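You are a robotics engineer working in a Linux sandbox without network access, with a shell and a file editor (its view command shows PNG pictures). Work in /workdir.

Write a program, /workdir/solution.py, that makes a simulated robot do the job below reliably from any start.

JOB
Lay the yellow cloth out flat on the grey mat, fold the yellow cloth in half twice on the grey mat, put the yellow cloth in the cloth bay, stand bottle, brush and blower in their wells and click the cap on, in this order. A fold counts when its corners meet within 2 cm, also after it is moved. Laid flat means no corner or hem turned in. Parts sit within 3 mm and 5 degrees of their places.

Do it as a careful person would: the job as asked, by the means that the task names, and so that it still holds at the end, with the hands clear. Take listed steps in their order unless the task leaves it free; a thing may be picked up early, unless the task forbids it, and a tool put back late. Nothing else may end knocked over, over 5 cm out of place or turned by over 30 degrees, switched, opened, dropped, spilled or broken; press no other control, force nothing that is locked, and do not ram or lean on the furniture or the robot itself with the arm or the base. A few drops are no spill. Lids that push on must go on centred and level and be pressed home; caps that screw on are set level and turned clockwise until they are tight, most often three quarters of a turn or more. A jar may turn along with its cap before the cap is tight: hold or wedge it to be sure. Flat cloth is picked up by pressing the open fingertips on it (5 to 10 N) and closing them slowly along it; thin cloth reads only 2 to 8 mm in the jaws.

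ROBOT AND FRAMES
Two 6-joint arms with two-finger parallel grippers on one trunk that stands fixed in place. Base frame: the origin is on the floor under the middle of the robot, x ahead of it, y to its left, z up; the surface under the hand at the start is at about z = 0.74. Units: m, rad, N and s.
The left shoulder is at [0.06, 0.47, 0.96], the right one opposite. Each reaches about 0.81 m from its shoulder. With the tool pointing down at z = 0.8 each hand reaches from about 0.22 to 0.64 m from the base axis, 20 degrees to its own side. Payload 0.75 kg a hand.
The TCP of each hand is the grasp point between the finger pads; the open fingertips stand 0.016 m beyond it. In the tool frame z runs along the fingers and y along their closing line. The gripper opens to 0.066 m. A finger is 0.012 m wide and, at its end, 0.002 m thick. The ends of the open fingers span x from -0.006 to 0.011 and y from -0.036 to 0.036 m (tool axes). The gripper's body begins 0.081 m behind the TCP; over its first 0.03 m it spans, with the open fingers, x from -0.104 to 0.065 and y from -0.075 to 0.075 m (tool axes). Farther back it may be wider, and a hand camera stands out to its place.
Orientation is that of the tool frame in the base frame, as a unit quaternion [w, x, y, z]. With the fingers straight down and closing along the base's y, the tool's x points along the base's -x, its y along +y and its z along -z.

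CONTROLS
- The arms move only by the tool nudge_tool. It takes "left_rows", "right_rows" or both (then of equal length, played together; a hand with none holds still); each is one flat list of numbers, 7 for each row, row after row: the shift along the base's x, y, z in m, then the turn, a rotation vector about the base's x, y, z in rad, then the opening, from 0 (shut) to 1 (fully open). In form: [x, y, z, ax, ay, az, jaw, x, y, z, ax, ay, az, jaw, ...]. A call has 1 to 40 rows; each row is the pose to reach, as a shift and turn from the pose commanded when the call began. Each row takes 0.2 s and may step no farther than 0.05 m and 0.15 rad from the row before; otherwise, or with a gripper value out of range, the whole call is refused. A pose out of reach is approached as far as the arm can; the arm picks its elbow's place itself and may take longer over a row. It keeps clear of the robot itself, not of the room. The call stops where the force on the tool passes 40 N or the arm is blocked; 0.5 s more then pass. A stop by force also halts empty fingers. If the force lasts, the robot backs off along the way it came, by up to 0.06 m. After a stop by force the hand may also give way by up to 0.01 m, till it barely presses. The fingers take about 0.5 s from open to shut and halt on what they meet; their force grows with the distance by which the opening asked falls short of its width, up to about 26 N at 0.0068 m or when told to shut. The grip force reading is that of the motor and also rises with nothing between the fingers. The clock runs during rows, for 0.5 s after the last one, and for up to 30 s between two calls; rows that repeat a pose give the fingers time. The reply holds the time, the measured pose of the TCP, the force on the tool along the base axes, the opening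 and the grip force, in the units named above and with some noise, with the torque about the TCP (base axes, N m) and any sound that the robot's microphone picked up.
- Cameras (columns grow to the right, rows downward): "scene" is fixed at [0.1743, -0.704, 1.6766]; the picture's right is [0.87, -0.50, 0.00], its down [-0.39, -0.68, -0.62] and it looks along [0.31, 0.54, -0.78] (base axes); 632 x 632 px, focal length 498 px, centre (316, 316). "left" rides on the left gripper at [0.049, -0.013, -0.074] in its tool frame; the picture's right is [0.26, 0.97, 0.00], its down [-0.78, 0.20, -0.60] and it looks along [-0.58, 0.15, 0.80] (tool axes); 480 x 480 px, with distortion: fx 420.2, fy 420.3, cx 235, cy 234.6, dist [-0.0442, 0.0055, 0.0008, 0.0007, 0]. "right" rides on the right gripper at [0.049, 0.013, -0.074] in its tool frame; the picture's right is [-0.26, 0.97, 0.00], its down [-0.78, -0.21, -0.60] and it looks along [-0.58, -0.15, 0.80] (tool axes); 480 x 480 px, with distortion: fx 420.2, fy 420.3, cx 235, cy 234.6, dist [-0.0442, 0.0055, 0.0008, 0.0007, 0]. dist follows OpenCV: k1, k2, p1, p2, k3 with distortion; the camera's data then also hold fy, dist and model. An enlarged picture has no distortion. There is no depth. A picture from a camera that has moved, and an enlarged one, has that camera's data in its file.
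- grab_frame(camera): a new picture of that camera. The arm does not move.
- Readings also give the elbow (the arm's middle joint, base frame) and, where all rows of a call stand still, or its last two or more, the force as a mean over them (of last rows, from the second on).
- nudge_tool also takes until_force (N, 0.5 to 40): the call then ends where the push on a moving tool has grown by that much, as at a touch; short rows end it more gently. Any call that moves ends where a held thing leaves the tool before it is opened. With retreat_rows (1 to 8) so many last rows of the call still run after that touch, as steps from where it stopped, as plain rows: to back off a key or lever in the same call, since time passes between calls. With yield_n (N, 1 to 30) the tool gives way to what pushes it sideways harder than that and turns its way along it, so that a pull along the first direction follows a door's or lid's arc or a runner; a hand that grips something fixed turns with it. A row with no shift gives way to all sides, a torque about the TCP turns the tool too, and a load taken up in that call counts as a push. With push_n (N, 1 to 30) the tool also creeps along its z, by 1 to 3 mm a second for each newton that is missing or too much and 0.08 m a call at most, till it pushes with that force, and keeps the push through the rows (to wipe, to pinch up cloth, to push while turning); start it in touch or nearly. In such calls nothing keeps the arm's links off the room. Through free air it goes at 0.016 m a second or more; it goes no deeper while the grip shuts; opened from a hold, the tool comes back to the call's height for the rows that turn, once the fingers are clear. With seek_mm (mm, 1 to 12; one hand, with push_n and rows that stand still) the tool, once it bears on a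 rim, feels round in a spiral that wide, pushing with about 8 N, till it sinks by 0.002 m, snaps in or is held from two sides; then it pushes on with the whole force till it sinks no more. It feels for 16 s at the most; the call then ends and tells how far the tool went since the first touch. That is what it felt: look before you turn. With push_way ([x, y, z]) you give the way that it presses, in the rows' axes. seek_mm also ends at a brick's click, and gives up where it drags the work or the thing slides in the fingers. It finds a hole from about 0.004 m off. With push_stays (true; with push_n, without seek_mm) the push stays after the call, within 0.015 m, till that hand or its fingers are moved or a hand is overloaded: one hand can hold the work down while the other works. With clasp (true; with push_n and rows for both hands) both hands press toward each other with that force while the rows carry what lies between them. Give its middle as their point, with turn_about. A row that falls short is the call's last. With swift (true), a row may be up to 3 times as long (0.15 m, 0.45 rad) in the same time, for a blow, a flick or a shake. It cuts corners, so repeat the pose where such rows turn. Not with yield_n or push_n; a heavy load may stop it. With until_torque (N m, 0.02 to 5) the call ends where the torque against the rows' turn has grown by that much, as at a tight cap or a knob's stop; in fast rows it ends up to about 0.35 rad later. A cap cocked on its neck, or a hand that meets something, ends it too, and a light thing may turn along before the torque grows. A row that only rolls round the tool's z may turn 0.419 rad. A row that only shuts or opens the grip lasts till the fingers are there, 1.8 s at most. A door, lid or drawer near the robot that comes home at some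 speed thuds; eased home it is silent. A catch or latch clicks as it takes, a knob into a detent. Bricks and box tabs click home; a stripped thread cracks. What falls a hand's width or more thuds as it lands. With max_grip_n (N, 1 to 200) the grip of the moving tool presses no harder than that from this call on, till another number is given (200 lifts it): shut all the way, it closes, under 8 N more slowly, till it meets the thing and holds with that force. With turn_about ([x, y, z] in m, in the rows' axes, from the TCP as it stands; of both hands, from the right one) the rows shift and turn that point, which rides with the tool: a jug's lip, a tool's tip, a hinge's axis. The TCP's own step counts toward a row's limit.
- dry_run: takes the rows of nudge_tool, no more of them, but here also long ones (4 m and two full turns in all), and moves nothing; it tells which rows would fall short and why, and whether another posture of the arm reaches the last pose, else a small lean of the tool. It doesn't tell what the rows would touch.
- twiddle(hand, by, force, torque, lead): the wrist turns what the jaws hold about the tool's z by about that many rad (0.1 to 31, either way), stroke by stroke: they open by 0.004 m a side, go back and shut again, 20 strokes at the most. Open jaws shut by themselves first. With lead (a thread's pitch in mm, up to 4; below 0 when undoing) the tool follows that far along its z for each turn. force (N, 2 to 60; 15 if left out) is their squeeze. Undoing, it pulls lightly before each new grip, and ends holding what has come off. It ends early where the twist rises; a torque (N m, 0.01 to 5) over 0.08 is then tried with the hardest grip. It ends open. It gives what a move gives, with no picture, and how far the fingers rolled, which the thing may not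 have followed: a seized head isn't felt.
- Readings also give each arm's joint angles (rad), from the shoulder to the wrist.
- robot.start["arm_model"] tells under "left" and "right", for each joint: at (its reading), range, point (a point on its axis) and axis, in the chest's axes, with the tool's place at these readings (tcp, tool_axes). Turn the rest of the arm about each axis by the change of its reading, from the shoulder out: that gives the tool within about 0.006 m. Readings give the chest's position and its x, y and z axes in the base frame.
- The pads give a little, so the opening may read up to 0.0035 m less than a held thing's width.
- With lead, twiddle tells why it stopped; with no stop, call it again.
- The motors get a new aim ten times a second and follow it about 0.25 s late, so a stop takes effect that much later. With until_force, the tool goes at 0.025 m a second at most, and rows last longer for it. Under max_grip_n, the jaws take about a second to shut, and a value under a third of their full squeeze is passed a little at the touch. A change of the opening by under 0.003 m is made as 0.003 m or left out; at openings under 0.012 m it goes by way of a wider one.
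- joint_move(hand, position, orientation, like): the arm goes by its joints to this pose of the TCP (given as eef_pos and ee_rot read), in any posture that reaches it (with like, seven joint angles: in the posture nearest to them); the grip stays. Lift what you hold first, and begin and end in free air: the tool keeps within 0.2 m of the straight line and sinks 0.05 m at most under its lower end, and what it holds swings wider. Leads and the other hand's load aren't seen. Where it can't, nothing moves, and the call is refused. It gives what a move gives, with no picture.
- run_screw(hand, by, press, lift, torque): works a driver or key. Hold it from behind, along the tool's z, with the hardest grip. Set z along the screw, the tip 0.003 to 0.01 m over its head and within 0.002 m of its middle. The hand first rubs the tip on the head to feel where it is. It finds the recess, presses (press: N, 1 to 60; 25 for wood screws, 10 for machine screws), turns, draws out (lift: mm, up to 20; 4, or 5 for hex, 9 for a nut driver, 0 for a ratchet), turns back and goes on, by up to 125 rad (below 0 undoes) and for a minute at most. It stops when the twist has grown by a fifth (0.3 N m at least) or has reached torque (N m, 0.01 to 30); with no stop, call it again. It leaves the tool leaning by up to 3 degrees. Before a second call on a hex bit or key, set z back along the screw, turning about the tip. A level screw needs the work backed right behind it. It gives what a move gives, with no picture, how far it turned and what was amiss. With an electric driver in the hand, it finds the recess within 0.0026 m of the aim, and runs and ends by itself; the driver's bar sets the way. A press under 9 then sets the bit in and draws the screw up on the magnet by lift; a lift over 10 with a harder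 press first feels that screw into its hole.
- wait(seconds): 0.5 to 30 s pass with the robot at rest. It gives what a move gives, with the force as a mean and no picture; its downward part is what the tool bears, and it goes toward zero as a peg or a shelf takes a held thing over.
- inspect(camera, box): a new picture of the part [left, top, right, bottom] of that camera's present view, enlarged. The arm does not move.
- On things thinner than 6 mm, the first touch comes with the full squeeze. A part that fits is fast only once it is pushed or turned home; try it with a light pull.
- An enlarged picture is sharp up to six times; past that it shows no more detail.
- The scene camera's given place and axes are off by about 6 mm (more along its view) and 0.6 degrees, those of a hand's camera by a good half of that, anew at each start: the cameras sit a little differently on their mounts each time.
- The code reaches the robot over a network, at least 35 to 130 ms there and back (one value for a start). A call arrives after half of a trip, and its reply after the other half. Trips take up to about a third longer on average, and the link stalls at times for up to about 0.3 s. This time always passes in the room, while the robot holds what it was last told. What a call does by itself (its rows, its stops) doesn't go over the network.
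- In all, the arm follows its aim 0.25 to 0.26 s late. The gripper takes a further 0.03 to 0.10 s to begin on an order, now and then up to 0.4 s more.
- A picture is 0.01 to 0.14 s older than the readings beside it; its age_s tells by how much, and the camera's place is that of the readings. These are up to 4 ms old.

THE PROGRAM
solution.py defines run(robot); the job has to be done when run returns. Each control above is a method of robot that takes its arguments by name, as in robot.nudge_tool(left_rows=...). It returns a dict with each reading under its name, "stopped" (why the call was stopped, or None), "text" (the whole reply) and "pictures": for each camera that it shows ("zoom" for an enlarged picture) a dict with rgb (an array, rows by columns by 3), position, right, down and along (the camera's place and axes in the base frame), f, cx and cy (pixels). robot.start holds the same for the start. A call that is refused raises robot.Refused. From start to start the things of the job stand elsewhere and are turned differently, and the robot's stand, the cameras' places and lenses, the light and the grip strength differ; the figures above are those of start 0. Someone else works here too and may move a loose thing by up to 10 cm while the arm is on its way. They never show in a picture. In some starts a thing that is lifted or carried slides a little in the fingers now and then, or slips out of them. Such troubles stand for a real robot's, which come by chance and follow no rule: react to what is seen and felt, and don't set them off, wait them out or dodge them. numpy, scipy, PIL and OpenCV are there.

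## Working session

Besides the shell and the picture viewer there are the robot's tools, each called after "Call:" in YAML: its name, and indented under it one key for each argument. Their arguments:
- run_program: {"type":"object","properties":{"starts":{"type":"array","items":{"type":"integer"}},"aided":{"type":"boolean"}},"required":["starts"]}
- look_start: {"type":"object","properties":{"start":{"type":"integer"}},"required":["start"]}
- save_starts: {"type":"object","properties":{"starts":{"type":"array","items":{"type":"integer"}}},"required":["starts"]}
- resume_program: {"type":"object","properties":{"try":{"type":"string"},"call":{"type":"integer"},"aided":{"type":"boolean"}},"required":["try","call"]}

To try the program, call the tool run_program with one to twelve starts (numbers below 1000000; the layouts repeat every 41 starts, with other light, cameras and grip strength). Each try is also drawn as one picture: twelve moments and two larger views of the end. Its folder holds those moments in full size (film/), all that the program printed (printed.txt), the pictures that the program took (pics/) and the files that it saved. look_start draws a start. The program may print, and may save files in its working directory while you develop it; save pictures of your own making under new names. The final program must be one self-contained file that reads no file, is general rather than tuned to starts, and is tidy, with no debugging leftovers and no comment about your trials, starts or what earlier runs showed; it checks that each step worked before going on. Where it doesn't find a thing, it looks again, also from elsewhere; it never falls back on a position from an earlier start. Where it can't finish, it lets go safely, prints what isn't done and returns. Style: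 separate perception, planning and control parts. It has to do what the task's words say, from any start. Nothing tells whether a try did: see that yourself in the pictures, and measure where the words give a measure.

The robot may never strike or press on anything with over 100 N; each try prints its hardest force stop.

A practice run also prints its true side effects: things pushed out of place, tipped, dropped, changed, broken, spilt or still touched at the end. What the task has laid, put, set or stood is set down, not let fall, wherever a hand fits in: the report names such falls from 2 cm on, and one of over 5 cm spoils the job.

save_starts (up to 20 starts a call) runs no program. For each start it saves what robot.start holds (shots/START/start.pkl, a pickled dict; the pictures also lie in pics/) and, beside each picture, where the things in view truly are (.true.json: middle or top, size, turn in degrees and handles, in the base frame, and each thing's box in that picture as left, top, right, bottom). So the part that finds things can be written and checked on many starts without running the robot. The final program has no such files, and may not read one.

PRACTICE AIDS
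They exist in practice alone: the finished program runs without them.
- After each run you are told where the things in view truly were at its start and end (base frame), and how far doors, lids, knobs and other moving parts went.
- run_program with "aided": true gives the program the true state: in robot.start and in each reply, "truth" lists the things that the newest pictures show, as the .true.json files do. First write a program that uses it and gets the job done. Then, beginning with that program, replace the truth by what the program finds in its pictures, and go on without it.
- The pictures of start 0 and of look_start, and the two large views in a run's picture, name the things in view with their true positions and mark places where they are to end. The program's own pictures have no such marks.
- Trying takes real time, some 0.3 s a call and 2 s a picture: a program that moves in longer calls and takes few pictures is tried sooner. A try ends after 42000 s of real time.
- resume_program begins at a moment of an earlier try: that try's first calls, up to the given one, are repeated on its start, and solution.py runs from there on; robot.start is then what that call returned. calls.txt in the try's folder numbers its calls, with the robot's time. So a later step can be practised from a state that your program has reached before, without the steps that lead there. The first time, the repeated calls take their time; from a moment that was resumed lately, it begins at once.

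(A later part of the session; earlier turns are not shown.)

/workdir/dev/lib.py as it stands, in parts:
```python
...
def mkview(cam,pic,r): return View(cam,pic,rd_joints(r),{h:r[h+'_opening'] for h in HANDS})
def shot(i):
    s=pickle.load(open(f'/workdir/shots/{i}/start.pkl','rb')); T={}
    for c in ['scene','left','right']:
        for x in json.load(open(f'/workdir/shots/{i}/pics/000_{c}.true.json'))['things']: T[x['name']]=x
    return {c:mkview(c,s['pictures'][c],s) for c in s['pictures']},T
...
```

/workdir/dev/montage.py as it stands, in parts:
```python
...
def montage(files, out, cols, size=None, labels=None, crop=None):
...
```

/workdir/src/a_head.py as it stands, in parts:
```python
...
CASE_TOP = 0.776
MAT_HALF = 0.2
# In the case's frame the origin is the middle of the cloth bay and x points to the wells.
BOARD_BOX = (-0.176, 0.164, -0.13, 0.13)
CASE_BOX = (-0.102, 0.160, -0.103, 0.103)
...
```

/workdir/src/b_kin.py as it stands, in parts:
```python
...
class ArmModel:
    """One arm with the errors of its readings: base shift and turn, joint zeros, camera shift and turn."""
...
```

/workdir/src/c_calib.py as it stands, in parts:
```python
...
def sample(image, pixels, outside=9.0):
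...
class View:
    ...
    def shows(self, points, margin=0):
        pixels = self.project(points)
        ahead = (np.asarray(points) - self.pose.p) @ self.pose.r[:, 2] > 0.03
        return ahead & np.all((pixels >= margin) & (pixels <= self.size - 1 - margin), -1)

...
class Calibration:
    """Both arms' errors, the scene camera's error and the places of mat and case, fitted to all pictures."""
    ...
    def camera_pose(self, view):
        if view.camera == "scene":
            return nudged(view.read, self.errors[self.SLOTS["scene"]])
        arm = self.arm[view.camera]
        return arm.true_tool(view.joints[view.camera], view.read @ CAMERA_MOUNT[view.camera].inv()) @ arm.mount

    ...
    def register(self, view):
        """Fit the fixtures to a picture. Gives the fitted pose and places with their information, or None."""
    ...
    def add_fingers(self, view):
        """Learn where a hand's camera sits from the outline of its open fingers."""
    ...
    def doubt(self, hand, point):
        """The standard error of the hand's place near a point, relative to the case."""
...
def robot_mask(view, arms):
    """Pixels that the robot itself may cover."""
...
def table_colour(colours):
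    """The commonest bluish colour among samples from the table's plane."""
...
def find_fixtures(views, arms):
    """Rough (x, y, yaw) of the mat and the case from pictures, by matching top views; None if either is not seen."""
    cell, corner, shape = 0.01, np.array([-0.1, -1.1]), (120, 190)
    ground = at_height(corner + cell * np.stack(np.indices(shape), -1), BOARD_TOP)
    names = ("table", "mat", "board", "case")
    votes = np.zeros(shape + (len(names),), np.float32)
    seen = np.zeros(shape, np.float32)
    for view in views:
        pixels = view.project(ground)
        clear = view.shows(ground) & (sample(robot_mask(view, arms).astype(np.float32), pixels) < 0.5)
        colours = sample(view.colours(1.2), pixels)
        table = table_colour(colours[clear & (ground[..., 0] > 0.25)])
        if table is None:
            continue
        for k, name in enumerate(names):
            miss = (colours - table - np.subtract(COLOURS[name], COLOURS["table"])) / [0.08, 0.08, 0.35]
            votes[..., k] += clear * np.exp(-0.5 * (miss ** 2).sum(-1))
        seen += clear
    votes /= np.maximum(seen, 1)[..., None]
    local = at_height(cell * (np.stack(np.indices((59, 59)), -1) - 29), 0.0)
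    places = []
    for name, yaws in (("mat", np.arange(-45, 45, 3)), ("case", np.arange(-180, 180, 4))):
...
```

```bash
cd /workdir; cat dev/lib.py dev/base.py dev/t_find.py dev/montage.py; cat solution.py
```

```text
import os,glob,pickle,sys,json
os.environ.setdefault('OMP_NUM_THREADS','1'); os.environ.setdefault('OPENBLAS_NUM_THREADS','1')
for _f in sorted(glob.glob('/workdir/src/*.py')): exec(compile(open(_f).read(),_f,'exec'))
np.set_printoptions(precision=4,suppress=True,linewidth=170)
from montage import montage
def rd_joints(r):
    return {h:np.array(r[h+'_joint angles'])[[0,1,3,4,5,6]]*[SIDE[h],1,1,SIDE[h],1,SIDE[h]] for h in HANDS}
def mkview(cam,pic,r): return View(cam,pic,rd_joints(r),{h:r[h+'_opening'] for h in HANDS})
def shot(i):
    s=pickle.load(open(f'/workdir/shots/{i}/start.pkl','rb')); T={}
    for c in ['scene','left','right']:
        for x in json.load(open(f'/workdir/shots/{i}/pics/000_{c}.true.json'))['things']: T[x['name']]=x
    return {c:mkview(c,s['pictures'][c],s) for c in s['pictures']},T
SHOTS=list(range(46))+[82,83,1000,2001]
"""development helpers: kinematics and plain motion"""
import numpy as np, pickle, time
from scipy.spatial.transform import Rotation as Rot
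np.set_printoptions(precision=4,suppress=True,linewidth=160)
SH={'left':np.array([0.06,0.47,0.96]),'right':np.array([0.06,-0.47,0.96])}
SG={'left':-1.,'right':1.}
LO=np.array([-3.054,-1.815,0.035,-3.054,-1.832,-3.054]);HI=np.array([3.054,1.221,3.106,3.054,2.199,3.054])
def Rz(a): c,s=np.cos(a),np.sin(a); return np.array([[c,-s,0],[s,c,0],[0,0,1.]])
def Ry(a): c,s=np.cos(a),np.sin(a); return np.array([[c,0,s],[0,1.,0],[-s,0,c]])
def Rx(a): c,s=np.cos(a),np.sin(a); return np.array([[1.,0,0],[0,c,-s],[0,s,c]])
def joints(hand,r):
    q=np.array(r[hand+'_joint angles'])[[0,1,3,4,5,6]]; q[[0,3,5]]*=SG[hand]; return q
def fk(hand,q):
    R=Rz(q[0])@Ry(q[1]); p=SH[hand]+R@[0.0595,0,0.3]
    R=R@Ry(q[2]); p=p+R@[0,0,0.3]
    R=R@Rz(q[3])@Ry(q[4])@Rz(q[5]); return p+R@[0,0,0.1997],R
def ik(hand,p,R,like=None):
    w=p-0.1997*R[:,2]-SH[hand]
    q0=np.arctan2(w[1],w[0]); r=np.hypot(w[0],w[1]); d=np.hypot(r,w[2])
    L1=np.hypot(0.0595,0.3);L2=0.3;o=np.arctan2(0.0595,0.3)
    c=(d*d-L1*L1-L2*L2)/(2*L1*L2)
    if abs(c)>1: return None
    e=np.arccos(c); a=np.arctan2(r,w[2])-np.arctan2(L2*np.sin(e),L1+L2*np.cos(e))
    q1=a-o;q2=e+o
    M=(Rz(q0)@Ry(q1+q2)).T@R
    sols=[]
    for s in (1,-1):
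        q4=s*np.arccos(np.clip(M[2,2],-1,1)); q3=np.arctan2(s*M[1,2],s*M[0,2]); q5=np.arctan2(s*M[2,1],-s*M[2,0])
        q=np.array([q0,q1,q2,q3,q4,q5])
        if np.all(q>=LO) and np.all(q<=HI): sols.append(q)
    if not sols: return None
    like=np.array([0,0,1.5,0,1.5,0]) if like is None else like
    return min(sols,key=lambda q:np.abs(q-like).sum())
def toolR(az=0.,tilt=0.,roll=0.):
    """tool tilted outwards along azimuth az; roll about the vertical sense"""
    return Rz(az)@Ry(np.pi-tilt)@Rz(-roll)
def pose(hand,r):
    return np.array(r[hand+'_eef_pos']),Rot.from_quat(np.roll(r[hand+'_ee_rot'],-1)).as_matrix()
class Bot:
    def __init__(s,robot):
        s.robot=robot; s.r=robot.start; s.log=[]
        if 'left_eef_pos' not in s.r: s.r=robot.wait(seconds=0.5)
        s.jaw={h:min(1,s.r[h+'_opening']/0.066) if s.r[h+'_grasp_force']<3 else 0 for h in SH}
    def pose(s,h): return pose(h,s.r)
    def q(s,h): return joints(h,s.r)
    def call(s,name,**k):
        r=getattr(s.robot,name)(**k)
        if 'left_eef_pos' in r: s.r=r
        if r['stopped']: print('STOPPED',r['stopped'])
        return r
    def path(s,paths,v=0.04,w=0.13,jaw=None,hold=0,joint=False,**k):
        """paths: hand -> list of (p,R), all the same length"""
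        jaw=jaw or {}
        cur={h:s.pose(h) for h in paths}; P={h:[] for h in paths}; last=dict(cur); qs={h:s.q(h) for h in paths}
        for i in range(len(next(iter(paths.values())))):
            if joint:
                q1={h:ik(h,*paths[h][i],like=qs[h]) for h in paths}
                n=1
                while True:
                    seg={h:[fk(h,qs[h]+(q1[h]-qs[h])*t/n) for t in range(n+1)] for h in paths}
                    if all(np.linalg.norm(a[0]-b[0])<v and Rot.from_matrix(a[1]@b[1].T).magnitude()<w for h in paths for a,b in zip(seg[h],seg[h][1:])) and all(np.abs(q1[h]-qs[h]).max()/n<0.2 for h in paths): break
                    n+=1
                for h in paths: P[h]+=seg[h][1:]; qs[h]=q1[h]
                continue
            n=1
            for h in paths:
                p,R=paths[h][i]; n=max(n,int(np.ceil(np.linalg.norm(p-last[h][0])/v)),int(np.ceil(Rot.from_matrix(R@last[h][1].T).magnitude()/w)))
            for h in paths:
                p,R=paths[h][i]; rv=Rot.from_matrix(R@last[h][1].T).as_rotvec()
                for t in np.arange(1,n+1)/n: P[h].append((last[h][0]+t*(p-last[h][0]),Rot.from_rotvec(t*rv).as_matrix()@last[h][1]))
                last[h]=(np.array(p),R)
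        for h in paths:
            P[h]+=[P[h][-1]]*hold
            if h in jaw: s.jaw[h]=jaw[h]
        N=len(next(iter(P.values())))
        for a in range(0,N,40):
            rows={}
            for h in paths:
                p0,R0=cur[h] if a==0 else P[h][a-1]
                rows[h+'_rows']=[float(x) for p,R in P[h][a:a+40] for x in (*(p-p0),*Rot.from_matrix(R@R0.T).as_rotvec(),s.jaw[h])]
            r=s.call('nudge_tool',**rows,**k)
            if r['stopped']: break
        return r
    def go(s,h,p,R=None,jaw=None,**k):
        return s.path({h:[(np.array(p,float),s.pose(h)[1] if R is None else R)]},jaw=None if jaw is None else {h:jaw},**k)
    def grip(s,h,jaw,**k):
        s.jaw[h]=jaw; return s.call('nudge_tool',**{h+'_rows':[0,0,0,0,0,0,jaw]},**k)
    def snap(s,cam,box=None,tag=''):
        r=s.robot.grab_frame(camera=cam) if box is None else s.robot.inspect(camera=cam,box=[int(b) for b in box])
        pic=next(iter(r['pictures'].values()))
        s.log.append(dict(cam=cam,box=box,tag=tag,pic=pic,read={k:v for k,v in s.r.items() if k not in('pictures','text')},truth=r.get('truth')))
        return pic
    def truth(s,name,cam='scene'):
        t=s.r.get('truth') or []
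        return next((x for x in t if x['name']==name),None)
    def save(s): pickle.dump(s.log,open('log.pkl','wb'))
CAMP={'left':np.array([0.0485,-0.013,-0.0735]),'right':np.array([0.0485,0.013,-0.0735])}
def camR(h):
    g=SG[h]; a=np.array([-0.5765,-0.153*g,0.8027]); r=np.array([-0.2565*g,0.9665,0]); a/=np.linalg.norm(a); r-=a*(a@r); r/=np.linalg.norm(r)
    return np.c_[r,np.cross(a,r),a]
def look_pose(h,target,R,dist):
    Rc=R@camR(h); c=np.array(target)-Rc[:,2]*dist
    return c-R@CAMP[h],R
from lib import *
import time
arms={h:ArmModel(h,np.zeros(18)) for h in HANDS}
for i in SHOTS:
    V,T=shot(i); t=time.time()
    bay=np.array(T['cloth bay']['top'][:2]); mat=bay+[.012,.35]
    f=find_fixtures([V['scene']],arms)
    if f is None: print(i,'none'); continue
    s='%4d mat %s case %s'%(i,((f[0]-np.r_[mat,0])*[1000,1000,57]).round(),((f[1]-np.r_[bay,0])*[1000,1000,57]).round())
    c=Calibration(*f); ok=[c.add(V['scene'])]
    for h in HANDS: c.add_fingers(V[h]); ok.append(c.add(V[h]))
    print(s,[int(o) for o in ok],len(c.finger_sightings),((c.mat.p[:2]-mat)*1000).round(),((c.case.p[:2]-bay)*1000).round(),np.degrees([bearing(c.mat.r[:,0]),bearing(c.case.r[:,0])]).round(1),round(time.time()-t,1))
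import sys
from PIL import Image, ImageDraw
def montage(files, out, cols, size=None, labels=None, crop=None):
    ims=[Image.open(f).convert('RGB') if isinstance(f,str) else Image.fromarray(f) for f in files]
    if crop: ims=[i.crop(crop) for i in ims]
    if size: ims=[i.resize((size,int(size*i.height/i.width)),Image.LANCZOS) for i in ims]
    w=max(i.width for i in ims);h=max(i.height for i in ims)
    rows=(len(ims)+cols-1)//cols
    M=Image.new('RGB',(cols*w,rows*h))
    for k,i in enumerate(ims):
        d=ImageDraw.Draw(i); t=str(labels[k]) if labels else (files[k].split('/')[-1] if isinstance(files[k],str) else str(k))
        d.rectangle((0,0,6*len(t)+4,12),fill=(0,0,0)); d.text((2,0),t,fill=(255,255,0))
        M.paste(i,((k%cols)*w,(k//cols)*h))
    M.save(out)
if __name__=='__main__':
    montage(sys.argv[4:],sys.argv[1],int(sys.argv[2]),int(sys.argv[3]))
import sys; sys.path.insert(0,'/workdir/dev')
from base import *
def run(robot):
    b=Bot(robot); h='right'; rec=[]
    def note(tag,cmd): rec.append((tag,cmd.copy(),{k:v for k,v in b.r.items() if k not in ('pictures','truth')}))
    def jm(q):
        p,R=fk(h,q); r=b.call('joint_move',hand=h,position=list(map(float,p)),orientation=list(map(float,np.roll(Rot.from_matrix(R).as_quat(),1))))
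    def step(q0,q1,n=1,hold=0,**k):
        p0,R0=fk(h,q0); rows=[]
        for t in list(np.arange(1,n+1)/n)+[1]*hold:
            p,R=fk(h,q0+(q1-q0)*t); rows+=[*(p-p0),*Rot.from_matrix(R@R0.T).as_rotvec(),1]
        return b.call('nudge_tool',right_rows=[float(x) for x in rows],**k)
    q=ik(h,np.array([.58,-.42,.88]),toolR(0.1,0.0,0))
    jm(q); note('jm',q)
    for d in [.003]*9+[-.003]*16+[.003]*10:
        q1=q+d*np.array([1,1,-1,2,2,2]); step(q,q1); q=q1; note('st',q)
    for d in [.03,-.03,.03,-.03]:
        q1=q+d*np.array([1,1,-1,2,2,2]); step(q,q1); q=q1; note('big',q)
        b.call('wait',seconds=1); note('wait',q)
    R=toolR(0.7,0,0)
    q=ik(h,np.array([.42,-.15,.82]),R); jm(q); note('jm',q)
    for z in np.arange(.79,.725,-.005):
        q1=ik(h,np.array([.42,-.15,z]),R); step(q,q1,2); q=q1; note('down',q)
    for z in np.arange(.735,.79,.01):
        q1=ik(h,np.array([.42,-.15,z]),R); step(q,q1,2); q=q1; note('up',q)
    r=b.go(h,b.pose(h)[0]+[0,0,-.04],until_force=4); note('until',q); print(r['text'][:600])
    r=b.call('nudge_tool',right_rows=[0,0,0,0,0,0,1]*8,push_n=7); note('push',q); print(r['text'][:100],[l for l in r['text'].split('\n') if l.startswith('right') or ':' not in l])
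    r=b.go(h,b.pose(h)[0]+[0,0,.15]); note('up',q)
    pickle.dump(rec,open('rec.pkl','wb'))
    T={x['name']:x for x in robot.start['truth']}
    for az,d in [(-.2,.3),(-.7,.3)]:
        R=toolR(az,-.6,0); p,R=look_pose(h,np.array([.36,-.45,.78]),R,.42)
        b.go(h,p,R,joint=True,hold=2); b.snap(h)
    sc=b.snap('scene')
    b.save()
```

View /workdir/start0/pics/000_scene.png

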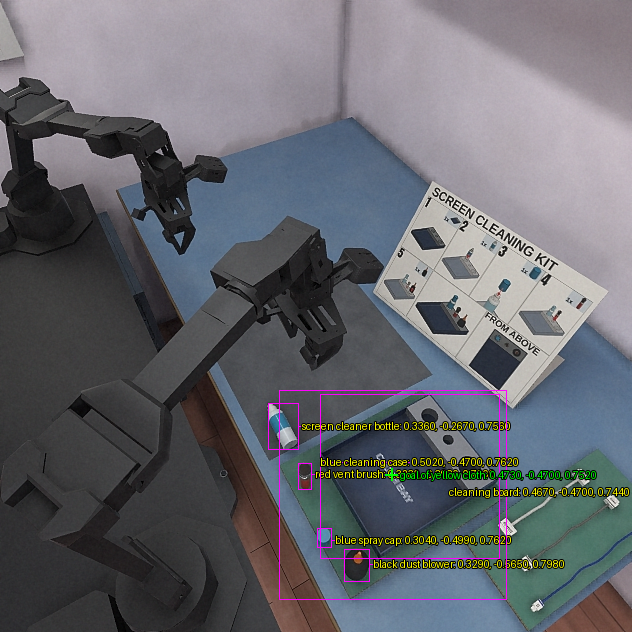

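```bash
cd /workdir; cat shots/0/pics/000_scene.true.json | python -c "
import json,sys
d=json.load(sys.stdin)
for k,v in d.items():
    if k!='things': print(k,v)
for t in d['things']: print(t)
"; ls runs/005_start2 runs/005_start2/pics | head -30; ls pics | head
```

```text
time_s 0.0
{'name': 'yellow cloth', 'centre': [0.488, 0.143, 0.76], 'corners': [[0.402, 0.215, 0.747], [0.524, 0.035, 0.741], [0.536, 0.032, 0.741], [0.519, 0.241, 0.741]], 'top_z': 0.8, 'own_corners': [[0.402, 0.215, 0.747], [0.42, 0.145, 0.741], [0.536, 0.032, 0.741], [0.519, 0.241, 0.741]], 'lies_open': 0.21}
{'name': 'cloth bay', 'top': [0.473, -0.47, 0.752], 'size': [0.196, 0.194], 'yaw': -90.0}
{'name': 'screen cleaner bottle', 'centre': [0.336, -0.267, 0.756], 'size': [0.032, 0.031, 0.102], 'yaw': 178.0, 'tilt': 90, 'foot_top_z': [0.734, 0.778], 'box': [268, 403, 298, 449]}
{'name': 'red vent brush', 'centre': [0.323, -0.398, 0.79], 'size': [0.024, 0.023, 0.084], 'yaw': -38.0, 'tilt': 0, 'foot_top_z': [0.748, 0.832], 'box': [298, 463, 311, 489]}
{'name': 'black dust blower', 'centre': [0.329, -0.565, 0.798], 'size': [0.04, 0.039, 0.1], 'yaw': -90.0, 'tilt': 0, 'foot_top_z': [0.748, 0.848], 'box': [344, 549, 369, 581]}
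{'name': 'blue spray cap', 'centre': [0.304, -0.499, 0.762], 'size': [0.024, 0.024, 0.028], 'yaw': 94.0, 'tilt': 0, 'foot_top_z': [0.748, 0.776], 'box': [317, 528, 331, 547]}
{'name': 'cleaning board', 'centre': [0.467, -0.47, 0.744], 'size': [0.26, 0.34, 0.008], 'yaw': -90.0, 'tilt': 0, 'foot_top_z': [0.74, 0.748], 'box': [279, 390, 506, 599]}
{'name': 'blue cleaning case', 'centre': [0.502, -0.47, 0.762], 'size': [0.206, 0.262, 0.028], 'yaw': -90.0, 'tilt': 0, 'foot_top_z': [0.748, 0.776], 'box': [320, 394, 499, 558]}
runs/005_start2:
calls.txt
film
film.png
log.pkl
pics
printed.txt
solution.py

runs/005_start2/pics:
000_left.json
000_left.png
000_right.json
000_right.png
000_scene.json
000_scene.png
001_left.json
001_left.png
002_right.json
002_right.png
005_scene.json
005_scene.png
008_right.json
008_right.png
011_right.json
011_right.png
013_right.json
013_right.png
016_right.json
016_right.png
```

```bash
cd /workdir/dev; cat > t_c.py <<'E'
from lib import *
ims=[];lab=[]
for s in (2,3,24):
    L=pickle.load(open(f'/workdir/runs/005_start{s}/log.pkl','rb'))
    sc=[]
    for i,e in enumerate(L):
        rgb=e['pic']['rgb'].astype(int); y=((rgb[...,0]>rgb[...,2]+50)&(rgb[...,1]>rgb[...,2]+30)).mean()
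        sc.append((y,i))
    sc.sort(reverse=True)
    for y,i in sc[:8:2]: ims.append(L[i]['pic']['rgb']); lab.append(f'{s} {i} {L[i]["cam"]}')
    print([t for t in L[sc[0][1]]['truth'] if 'yellow' in t['name']])
montage(ims,'m1.png',4,400,lab)
E
python t_c.py
```

```text
[{'name': 'yellow cloth', 'centre': [0.498, 0.123, 0.76], 'corners': [[0.409, 0.2, 0.75], [0.487, 0.028, 0.742], [0.565, 0.033, 0.751], [0.552, 0.185, 0.753]], 'top_z': 0.803, 'own_corners': [[0.409, 0.2, 0.75], [0.433, 0.126, 0.741], [0.521, 0.012, 0.742], [0.519, 0.205, 0.752]], 'lies_open': 0.24}]
[{'name': 'yellow cloth', 'centre': [0.528, 0.272, 0.758], 'corners': [[0.437, 0.341, 0.745], [0.431, 0.246, 0.741], [0.608, 0.191, 0.742], [0.555, 0.381, 0.741]], 'top_z': 0.799, 'own_corners': [[0.437, 0.341, 0.745], [0.431, 0.246, 0.741], [0.608, 0.191, 0.742], [0.555, 0.381, 0.741]], 'lies_open': 0.24}]
[{'name': 'yellow cloth', 'centre': [0.468, 0.249, 0.759], 'corners': [[0.349, 0.257, 0.747], [0.497, 0.184, 0.748], [0.59, 0.211, 0.745], [0.441, 0.353, 0.741]], 'top_z': 0.804, 'own_corners': [[0.349, 0.257, 0.747], [0.408, 0.193, 0.746], [0.59, 0.211, 0.745], [0.441, 0.353, 0.741]], 'lies_open': 0.22}]
```

View /workdir/dev/m1.png

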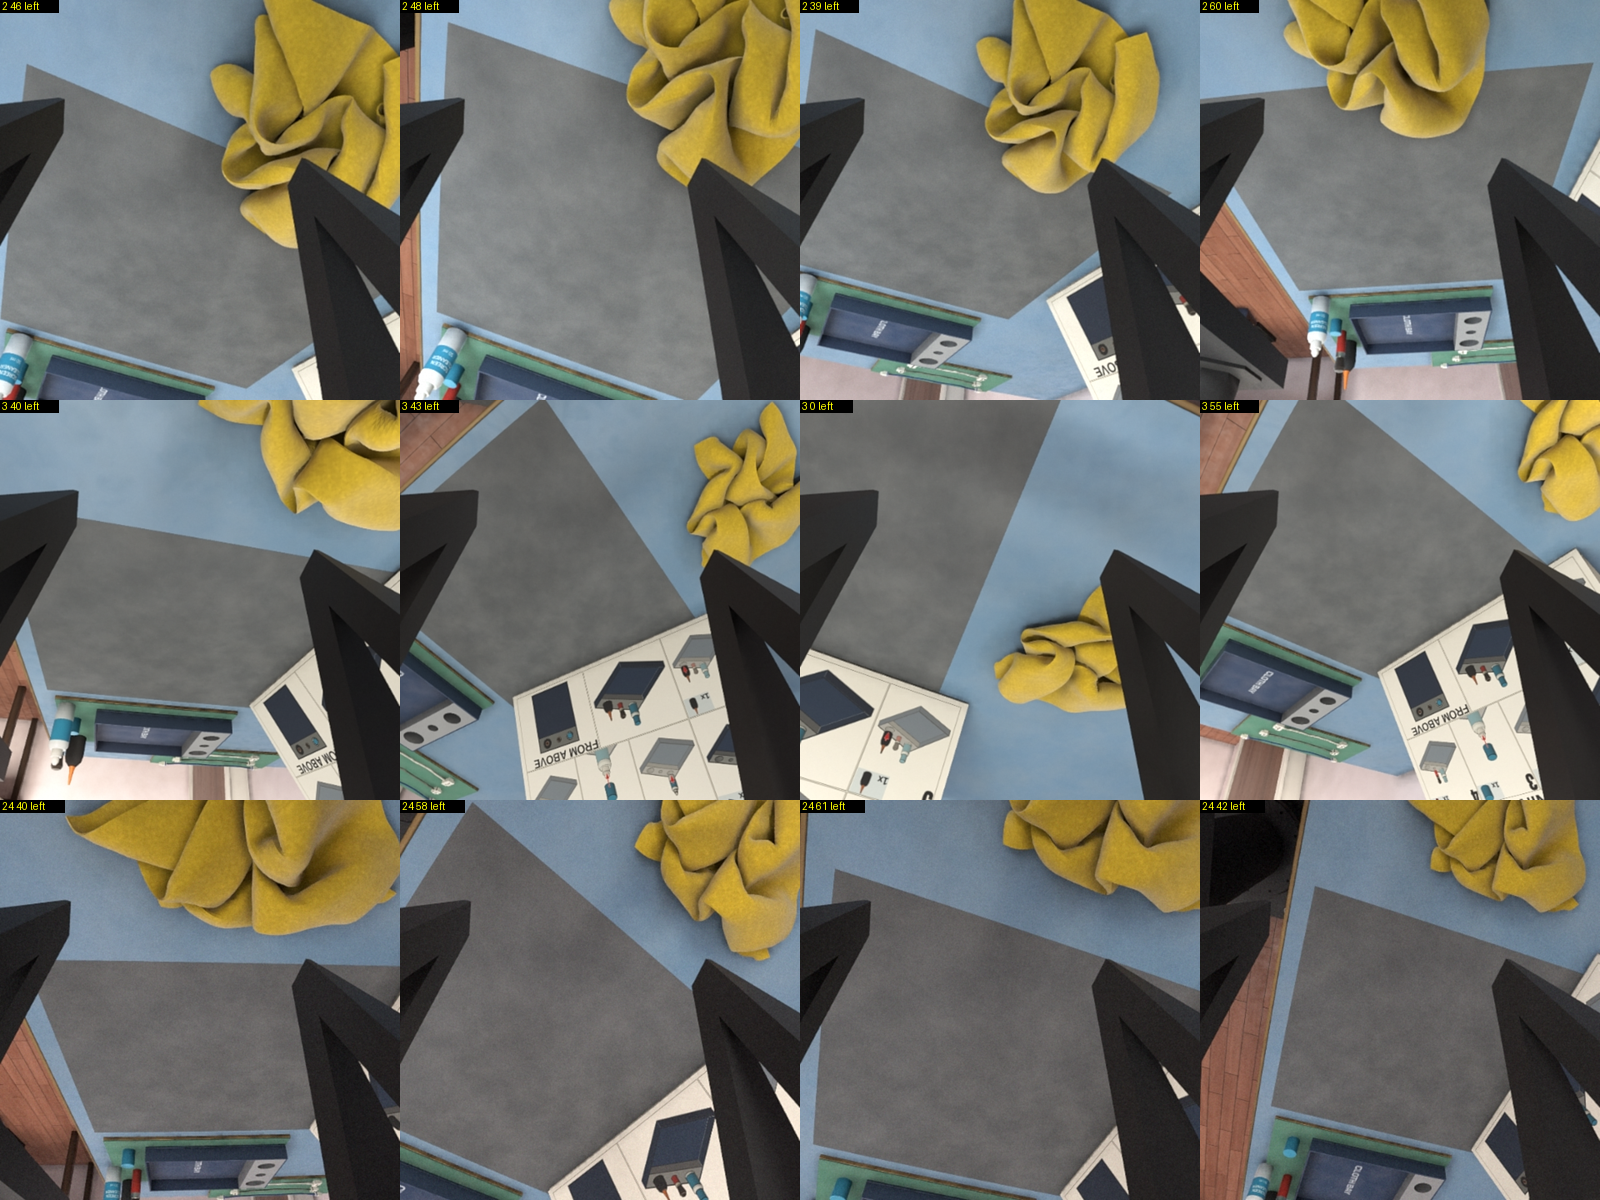

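```bash
cd /workdir/dev; python - <<'E'
import re
s=open('/workdir/src/c_calib.py').read()
s=s.replace('''        clear = view.shows(ground) & (sample(robot_mask(view, arms).astype(np.float32), pixels) < 0.5)
        colours = sample(view.colours(1.2), pixels)
        table = table_colour(colours[clear & (ground[..., 0] > 0.25)])
''','''        clear = view.shows(ground) & (sample(robot_mask(view, arms).astype(np.float32), pixels) < 0.5)
        clear &= ground[..., 0] > PLATFORM_FRONT
        colours = sample(view.colours(1.2), pixels)
        table = table_colour(colours[clear])
''')
open('/workdir/src/c_calib.py','w').write(s)
s=open('/workdir/src/a_head.py').read()
s=s.replace("MAT_HALF = 0.2\n","MAT_HALF = 0.2\nPLATFORM_FRONT = 0.21  # the robot's own platform ends at this x\n")
open('/workdir/src/a_head.py','w').write(s)
E
sed -i "s/find_fixtures(\[V\['scene'\]\],arms)/find_fixtures(list(V.values()),arms)/" t_find.py; python t_find.py
```

```text
   0 mat [-5. -0.  0.] case [ -3. -10.   0.] [1, 1, 1] 2 [ 3. -5.] [ 1. -5.] [-0.1 -0.1] 1.8
   1 mat [-5. 10.  0.] case [-3. -0.  4.] [1, 1, 1] 2 [-4.  2.] [-3.  2.] [0.3 0. ] 1.5
   2 mat [ 5. -0.  0.] case [-3. 10.  0.] [1, 1, 1] 2 [5. 5.] [4. 5.] [-0.  0.] 1.6
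   3 mat [ 15. -10.   3.] case [17. -0.  0.] [1, 1, 1] 2 [8. 5.] [6. 5.] [-0.1  0. ] 1.3
   4 mat [ -5. -20.   0.] case [ -3. -10.   0.] [1, 1, 1] 2 [-1.  7.] [-0.  7.] [0.2 0.4] 1.4
   5 mat [-15.  -0.   0.] case [-13.  10.   0.] [1, 1, 1] 2 [-5. 10.] [-3. 10.] [0.4 0.5] 1.2
   6 mat [15. 10.  0.] case [17. 10.  0.] [1, 1, 1] 2 [3. 3.] [2. 3.] [-0.1 -0.2] 1.2
   7 mat [-35. -10.   0.] case [-23. -10.   0.] [1, 1, 1] 2 [ 2. -4.] [ 2. -5.] [-0.1  0. ] 1.2
   8 mat [-15. -10.   0.] case [-3. -0.  0.] [1, 1, 1] 2 [2. 2.] [-0.  2.] [-0.4 -0.4] 1.4
   9 mat [-15.  10.   0.] case [-13.  10.   0.] [1, 0, 1] 2 [-2. -2.] [ 0. -2.] [0.3 0.3] 1.1
  10 mat [-25. -20.   0.] case [-13. -20.   0.] [1, 1, 1] 2 [-5.  3.] [-4.  3.] [0. 0.] 1.6
  11 mat [-15.  10.   0.] case [-13.  10.   0.] [1, 1, 1] 2 [-1. -7.] [-5. -7.] [-0.5 -0.8] 1.2
  12 mat [-5. 10.  0.] case [ 7. 10.  4.] [1, 1, 1] 2 [-3.  5.] [-0.  5.] [0.5 0.5] 1.2
  13 mat [-15. -20.   0.] case [ -3. -20.   0.] [1, 1, 1] 2 [-0.  0.] [-0. -0.] [0.  0.1] 1.1
  14 mat [-5. -0.  0.] case [-3. 10.  0.] [1, 1, 1] 2 [-3.  3.] [-1.  2.] [0.3 0.5] 1.1
  15 mat [ 5. -0.  0.] case [ 7. -0.  4.] [1, 1, 1] 2 [ 2. -2.] [ 0. -1.] [-0.2 -0.2] 1.3
  16 mat [  5. -10.   3.] case [-13. -10.   0.] [1, 1, 1] 2 [-3. -4.] [-4. -4.] [-0.1 -0.1] 1.3
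  17 mat [ 5. 10.  0.] case [ 7. 10.  0.] [1, 1, 1] 2 [-0.  5.] [0. 4.] [0.1 0.2] 1.3
  18 mat [-5. 10.  0.] case [  7. -10.   0.] [1, 1, 1] 2 [ 4. -6.] [ 3. -6.] [-0.2 -0.3] 1.2
  19 mat [ -5. -10.   0.] case [-3. -0.  0.] [1, 1, 1] 2 [ 3. -5.] [-1. -6.] [-0.5 -0.5] 1.2
  20 mat [25. -0.  0.] case [27. -0.  0.] [1, 1, 1] 2 [11.  1.] [9. 1.] [-0.2 -0.2] 1.4
  21 mat [-5. -0.  0.] case [-3. 10.  0.] [1, 1, 1] 2 [  3. -10.] [-2. -9.] [-0.6 -0.9] 1.1
  22 mat [5. 0. 0.] case [ 7. 10.  0.] [1, 1, 1] 2 [1. 0.] [-4.  1.] [-0.8 -1. ] 1.3
  23 mat [15. 10.  3.] case [-3. -0.  0.] [1, 1, 1] 2 [ 3. -3.] [ 1. -4.] [-0.1 -0.1] 1.7
  24 mat [-5. -0.  3.] case [ -3. -10.   0.] [1, 1, 1] 2 [-4.  5.] [-2.  4.] [0.6 0.6] 1.2
  25 mat [ 5. 10.  0.] case [ 7. -0.  0.] [1, 1, 1] 2 [-5.  9.] [-5. 10.] [0.2 0. ] 1.2
  26 mat [ 5.  0. -3.] case [-3. -0.  0.] [1, 1, 1] 2 [1. 4.] [0. 4.] [-0.1  0. ] 1.2
  27 mat [-5.  0.  0.] case [ 7. -0.  0.] [1, 1, 1] 2 [-1.  1.] [-0.  1.] [0.2 0.2] 1.2
  28 mat [-5. -0.  0.] case [-3. 10.  0.] [1, 1, 1] 2 [-1.  6.] [0. 6.] [0.3 0.3] 1.7
  29 mat [5. 0. 0.] case [ 7. 10.  0.] [1, 1, 1] 2 [3. 5.] [4. 5.] [0.4 0.4] 1.7
  30 mat [  5. -10.   0.] case [  7. -10.   0.] [1, 1, 1] 2 [ 5. -2.] [ 5. -3.] [0.  0.2] 1.6
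  31 mat [5. 0. 0.] case [ 7. -0.  0.] [1, 0, 1] 2 [2. 4.] [1. 4.] [-0.2 -0.1] 1.6
  32 mat [ 5. -0.  0.] case [ 7. 10.  0.] [1, 1, 1] 2 [-3.  5.] [-3.  5.] [0.  0.1] 1.2
  33 mat [  5. -10.   0.] case [ -3. -10.   0.] [1, 1, 1] 2 [ 1. -1.] [ 1. -1.] [-0.   0.1] 1.2
  34 mat [ 5. 10. -3.] case [-23.  20.   0.] [1, 1, 1] 2 [-2.  8.] [-2.  8.] [0.1 0.1] 1.3
  35 mat [-5. -0.  0.] case [ 7. -0. -4.] [1, 1, 1] 2 [1. 8.] [1. 8.] [ 0.1 -0.1] 1.2
  36 mat [ 5. 10.  3.] case [27. 10.  0.] [1, 1, 1] 2 [-4.  7.] [-4.  6.] [0.2 0.2] 1.2
  37 mat [ 5. 10.  0.] case [ 7. 10.  4.] [1, 1, 1] 2 [-0.  3.] [1. 2.] [0.3 0.3] 1.3
  38 mat [ 5. 10.  0.] case [-3. -0.  0.] [1, 1, 1] 2 [-4.  4.] [-5.  4.] [-0.1 -0. ] 1.2
  39 mat [5. 0. 0.] case [ 7. -0.  0.] [1, 1, 1] 2 [0. 3.] [0. 3.] [ 0.  -0.1] 1.2
  40 mat [-5.  0.  0.] case [ 7. -0.  0.] [1, 1, 1] 2 [ 7. -5.] [ 5. -5.] [-0.3 -0.4] 1.3
  41 mat [-15.  -0.   0.] case [-13. -10.   0.] [1, 1, 1] 2 [-4. -3.] [-3. -3.] [0.2 0.2] 1.2
  42 mat [ 5. 10.  0.] case [ 7. 10. -4.] [1, 1, 1] 2 [2. 1.] [0. 1.] [-0.1 -0. ] 1.3
  43 mat [-15.  -0.   0.] case [-3. -0.  0.] [1, 1, 1] 2 [-1.  1.] [-1.  1.] [0.1 0. ] 1.1
  44 mat [15. 10. -3.] case [ 7. -0.  0.] [1, 1, 1] 2 [ 3. -4.] [ 1. -4.] [-0.2  0. ] 1.4
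  45 mat [-15. -10.   0.] case [-13.  -0.   0.] [1, 1, 1] 2 [-5.  2.] [-4.  1.] [0.3 0.4] 1.2
  82 mat [-5. 10.  0.] case [-3. 20.  0.] [1, 1, 1] 2 [-2.  3.] [1. 3.] [0.5 0.6] 1.3
  83 mat [ 5. 10.  0.] case [ 7. -0.  0.] [1, 1, 1] 2 [-1. -2.] [-2. -2.] [-0.2 -0.1] 1.4
1000 mat [5. 0. 0.] case [-23. -10.   0.] [1, 1, 1] 2 [-7.  2.] [-6.  2.] [0.1 0. ] 1.5
2001 mat [ 5. -0.  0.] case [-3. -0.  0.] [1, 1, 1] 2 [3. 2.] [1. 2.] [-0.4 -0.2] 1.5
```

```bash
cd /workdir/dev; cat > t_cal.py <<'E'
from lib import *
import time
for s in (2,3,24):
    L=pickle.load(open(f'/workdir/runs/005_start{s}/log.pkl','rb'))
    V0,T=shot(s)
    arms={h:ArmModel(h,np.zeros(18)) for h in HANDS}
    f=find_fixtures(list(V0.values()),arms); c=Calibration(*f); c.add(V0['scene'])
    for h in HANDS: c.add_fingers(V0[h])
    bay=np.array(T['cloth bay']['top'][:2]); out=[]; t=time.time()
    for i,e in enumerate(L):
        if e['box'] is not None: continue
        v=mkview(e['cam'],e['pic'],e['read']); before=c.camera_pose(v); fit=c.register(v); ok=c.add(v)
        if e['cam']=='scene': continue
        h=e['cam']; d=c.doubt(h,np.r_[bay+[.1,0],.8] if h=='right' else np.r_[bay+[0,.5],.8])
        if fit: g=before.gap(fit[0]); out.append('%d%s %.1f/%.2f d%.1f'%(i,h[0],g[0]*1000,np.degrees(g[1]),d*1000))
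        else: out.append('%d%s --'%(i,h[0]))
    print(s,time.time()-t,' | '.join(out)); print(c.errors[:18]*1000,c.errors[18:36]*1000,c.errors[36:]*1000,(c.case.p[:2]-bay)*1000,sep='\n')
E
python t_cal.py
```

```text
2 7.362116098403931 0l 14.1/3.82 d15.9 | 1r 6.1/1.84 d6.1 | 3r 2.4/0.21 d2.4 | 4r 1.1/0.18 d1.5 | 5r 1.0/0.09 d1.3 | 6r 0.5/0.12 d1.1 | 7r 1.0/0.05 d0.7 | 8r 0.6/0.10 d0.6 | 9r 0.2/0.04 d0.6 | 10r 0.3/0.07 d0.5 | 11r 0.6/0.05 d0.5 | 12r 0.5/0.05 d0.5 | 13r 0.5/0.05 d0.5 | 14r 0.3/0.02 d0.5 | 15r 0.4/0.05 d0.4 | 16r 0.6/0.03 d0.4 | 17r 0.4/0.04 d0.4 | 18r 0.6/0.06 d0.4 | 19r 0.4/0.07 d0.4 | 20r 0.2/0.02 d0.4 | 21r 0.4/0.04 d0.4 | 22r 0.2/0.03 d0.3 | 23r 0.9/0.07 d0.3 | 24r 0.2/0.02 d0.3 | 25r 0.4/0.03 d0.3 | 26r 0.4/0.06 d0.3 | 27r 0.3/0.05 d0.3 | 28r 0.8/0.05 d0.3 | 29r 0.7/0.05 d0.3 | 30r 0.5/0.03 d0.3 | 31r 0.3/0.05 d0.3 | 32r 0.4/0.03 d0.3 | 33r 0.2/0.06 d0.3 | 34r 0.5/0.05 d0.3 | 35r 0.7/0.05 d0.3 | 36r 0.5/0.06 d0.3 | 37r 0.9/0.07 d0.3 | 38r 0.4/0.12 d0.3 | 39l 1.0/0.42 d2.6 | 40l 1.0/0.05 d1.3 | 41l 0.3/0.04 d1.0 | 42l 0.3/0.08 d0.9 | 43l 0.4/0.03 d0.7 | 44l 0.2/0.02 d0.7 | 45l 0.3/0.05 d0.6 | 46l 0.3/0.05 d0.6 | 47l 0.4/0.04 d0.6 | 48l 0.3/0.02 d0.5 | 49l 0.2/0.01 d0.5 | 50l 0.3/0.04 d0.5 | 51l 0.1/0.02 d0.5 | 52l 0.3/0.01 d0.5 | 53l 0.1/0.02 d0.5 | 54l 0.3/0.01 d0.5 | 55l 0.1/0.03 d0.5 | 56l 0.3/0.01 d0.4 | 57l 0.2/0.02 d0.4 | 58l 0.2/0.02 d0.4 | 59l 0.1/0.02 d0.4 | 60l 0.3/0.04 d0.4 | 61l 0.1/0.03 d0.4 | 62l 0.2/0.04 d0.4
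[  0.9108   3.0984   1.644   -1.9878  -4.8409   0.769   19.2247   0.4098   7.0973 -50.4645 -11.0699 -28.2014   1.2781   4.4408   3.9812  -3.4527  -2.2916  -5.2363]
[ -0.696    0.9154   0.0538  -0.5406   3.0313   0.25     6.2494  -1.6136  -4.5618 -12.1832 -17.0521  16.5028   3.9272   0.031   -3.5184  -6.4144  -0.9261   0.7964]
[-0.7413 -7.6338  4.9726  2.2397  3.0798 -5.4659 -1.592   3.0236  3.1399  7.2244 -7.2128  3.2717]
[4.2244 2.7872]
3 7.221800088882446 0l 9.3/7.30 d24.5 | 1r 5.4/2.55 d7.4 | 3r 1.7/0.79 d2.6 | 4r 0.9/0.05 d1.9 | 5r 1.0/0.30 d1.6 | 6r 0.2/0.10 d0.8 | 7r 1.1/0.14 d0.7 | 8r 0.7/0.06 d0.7 | 9r 0.3/0.03 d0.6 | 10r 0.9/0.11 d0.6 | 11r 0.8/0.08 d0.5 | 12r 0.6/0.04 d0.5 | 13r 0.7/0.08 d0.5 | 14r 0.2/0.06 d0.5 | 15r 0.6/0.10 d0.4 | 16r 0.3/0.07 d0.4 | 17r 0.4/0.13 d0.4 | 18r 0.6/0.08 d0.4 | 19r 0.6/0.08 d0.4 | 20r 0.3/0.07 d0.4 | 21r 0.5/0.06 d0.4 | 22r 0.2/0.06 d0.4 | 23r 0.4/0.08 d0.3 | 24r 0.2/0.05 d0.3 | 25r 0.7/0.04 d0.3 | 26r 0.8/0.04 d0.3 | 27r 0.7/0.04 d0.3 | 28r 0.2/0.06 d0.3 | 29r 0.6/0.09 d0.3 | 30r 0.3/0.02 d0.3 | 31r 0.8/0.08 d0.3 | 32r 0.7/0.03 d0.3 | 33r 0.7/0.05 d0.3 | 34r 0.4/0.04 d0.3 | 35r 0.4/0.07 d0.3 | 36r 0.5/0.09 d0.3 | 37r 0.2/0.04 d0.3 | 38r 0.7/0.08 d0.3 | 39l 6.0/1.36 d3.1 | 40l 4.8/0.32 d1.2 | 41l 0.2/0.02 d1.2 | 42l 1.2/0.08 d0.9 | 43l 0.5/0.08 d0.9 | 44l 0.2/0.13 d0.8 | 45l 0.3/0.03 d0.7 | 46l 0.5/0.05 d0.7 | 47l 0.4/0.04 d0.7 | 48l -- | 49l 0.6/0.05 d0.6 | 50l 0.6/0.14 d0.6 | 51l 0.5/0.07 d0.6 | 52l -- | 53l 0.3/0.05 d0.6 | 54l 0.4/0.12 d0.5 | 55l 0.5/0.05 d0.5 | 56l 0.3/0.04 d0.5 | 57l 0.5/0.07 d0.5 | 58l 0.2/0.02 d0.5 | 59l 0.6/0.08 d0.5 | 60l 0.5/0.05 d0.5 | 61l 0.2/0.05 d0.5 | 62l 0.2/0.01 d0.5
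[ -1.2527   2.8418  -0.1694  -0.1716  -4.3361   0.8004  20.0109   7.0722 -13.4878 -77.7323 -39.5365 -63.2426  -2.2322   1.5587   1.9954   7.9724  -1.6986   0.3906]
[  1.9607  -1.5713   1.5445   2.4425 -11.4463  -0.6936 -17.3398   9.5314   6.0835  41.0357 -25.831  -15.0044  -2.0619   1.0524   1.1116  -3.8252   3.6539   4.8125]
[ -0.5005  -2.7652   6.1288  -0.2047  -1.1302   6.7007  -6.1727   7.4828 -56.9641 -10.1411  -2.6251  -3.8275]
[ 6.8589 -2.6251]
24 7.793701171875 0l 4.1/1.78 d18.9 | 1r 5.9/7.40 d6.3 | 3r 0.4/0.51 d2.7 | 4r 1.5/0.23 d1.9 | 5r 0.9/0.35 d1.6 | 6r 1.0/0.21 d0.8 | 7r 1.0/0.10 d0.7 | 8r 0.9/0.26 d0.7 | 9r 0.6/0.07 d0.7 | 10r 1.1/0.18 d0.6 | 11r 0.6/0.09 d0.6 | 12r 0.4/0.14 d0.5 | 13r 0.4/0.14 d0.5 | 14r 0.6/0.11 d0.5 | 15r 1.4/0.40 d0.5 | 16r 0.9/0.02 d0.4 | 17r 0.8/0.13 d0.4 | 18r 0.8/0.11 d0.4 | 19r 0.9/0.13 d0.4 | 20r 0.5/0.08 d0.4 | 21r 0.5/0.09 d0.4 | 22r 0.7/0.09 d0.4 | 23r 0.3/0.04 d0.4 | 24r 0.2/0.06 d0.4 | 25r 0.9/0.04 d0.4 | 26r 0.8/0.03 d0.3 | 27r 0.6/0.03 d0.3 | 28r 0.3/0.12 d0.3 | 29r 0.8/0.02 d0.3 | 30r 0.4/0.02 d0.3 | 31r 0.9/0.12 d0.3 | 32r 1.0/0.03 d0.3 | 33r 0.8/0.05 d0.3 | 34r 0.4/0.05 d0.3 | 35r 0.5/0.11 d0.3 | 36r 1.0/0.24 d0.3 | 37r 0.2/0.03 d0.3 | 38r 0.3/0.06 d0.3 | 39l 1.8/0.70 d2.8 | 40l 1.5/0.07 d1.1 | 41l 0.2/0.09 d1.1 | 42l 0.3/0.05 d0.9 | 43l 0.4/0.05 d0.9 | 44l 0.2/0.05 d0.8 | 45l 0.1/0.04 d0.7 | 46l 0.1/0.01 d0.7 | 47l 0.5/0.03 d0.6 | 48l 0.3/0.03 d0.6 | 49l 0.2/0.02 d0.6 | 50l 0.2/0.03 d0.6 | 51l 0.3/0.04 d0.5 | 52l 0.2/0.03 d0.5 | 53l 0.4/0.05 d0.5 | 54l 0.6/0.06 d0.5 | 55l 0.4/0.04 d0.5 | 56l 0.4/0.04 d0.5 | 57l 0.6/0.05 d0.5 | 58l 0.2/0.02 d0.5 | 59l 0.5/0.06 d0.5 | 60l 0.1/0.03 d0.4 | 61l 0.2/0.00 d0.4 | 62l 0.2/0.02 d0.4
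[-0.8745  0.3638  1.1112  1.2419  1.3454 -0.2766 -6.9144  0.7615 -3.8129 27.0507 -7.0668 28.4638  1.2995  2.6348  3.458  -1.3141  0.4641 -1.2184]
[ -1.7789  -2.6355   0.4595   4.2104 -10.8937  -1.3673 -34.1816   6.9372   4.1367 115.7266 -27.6786  12.3976  -0.4193  -1.7094   3.7874   2.0618  -1.0553   4.8282]
[  4.5084   3.7138   7.1549   2.8282   2.2958   3.5977   7.3637   1.8669 -51.1749   5.5341  11.7452   1.6095]
[2.5341 1.7452]
```

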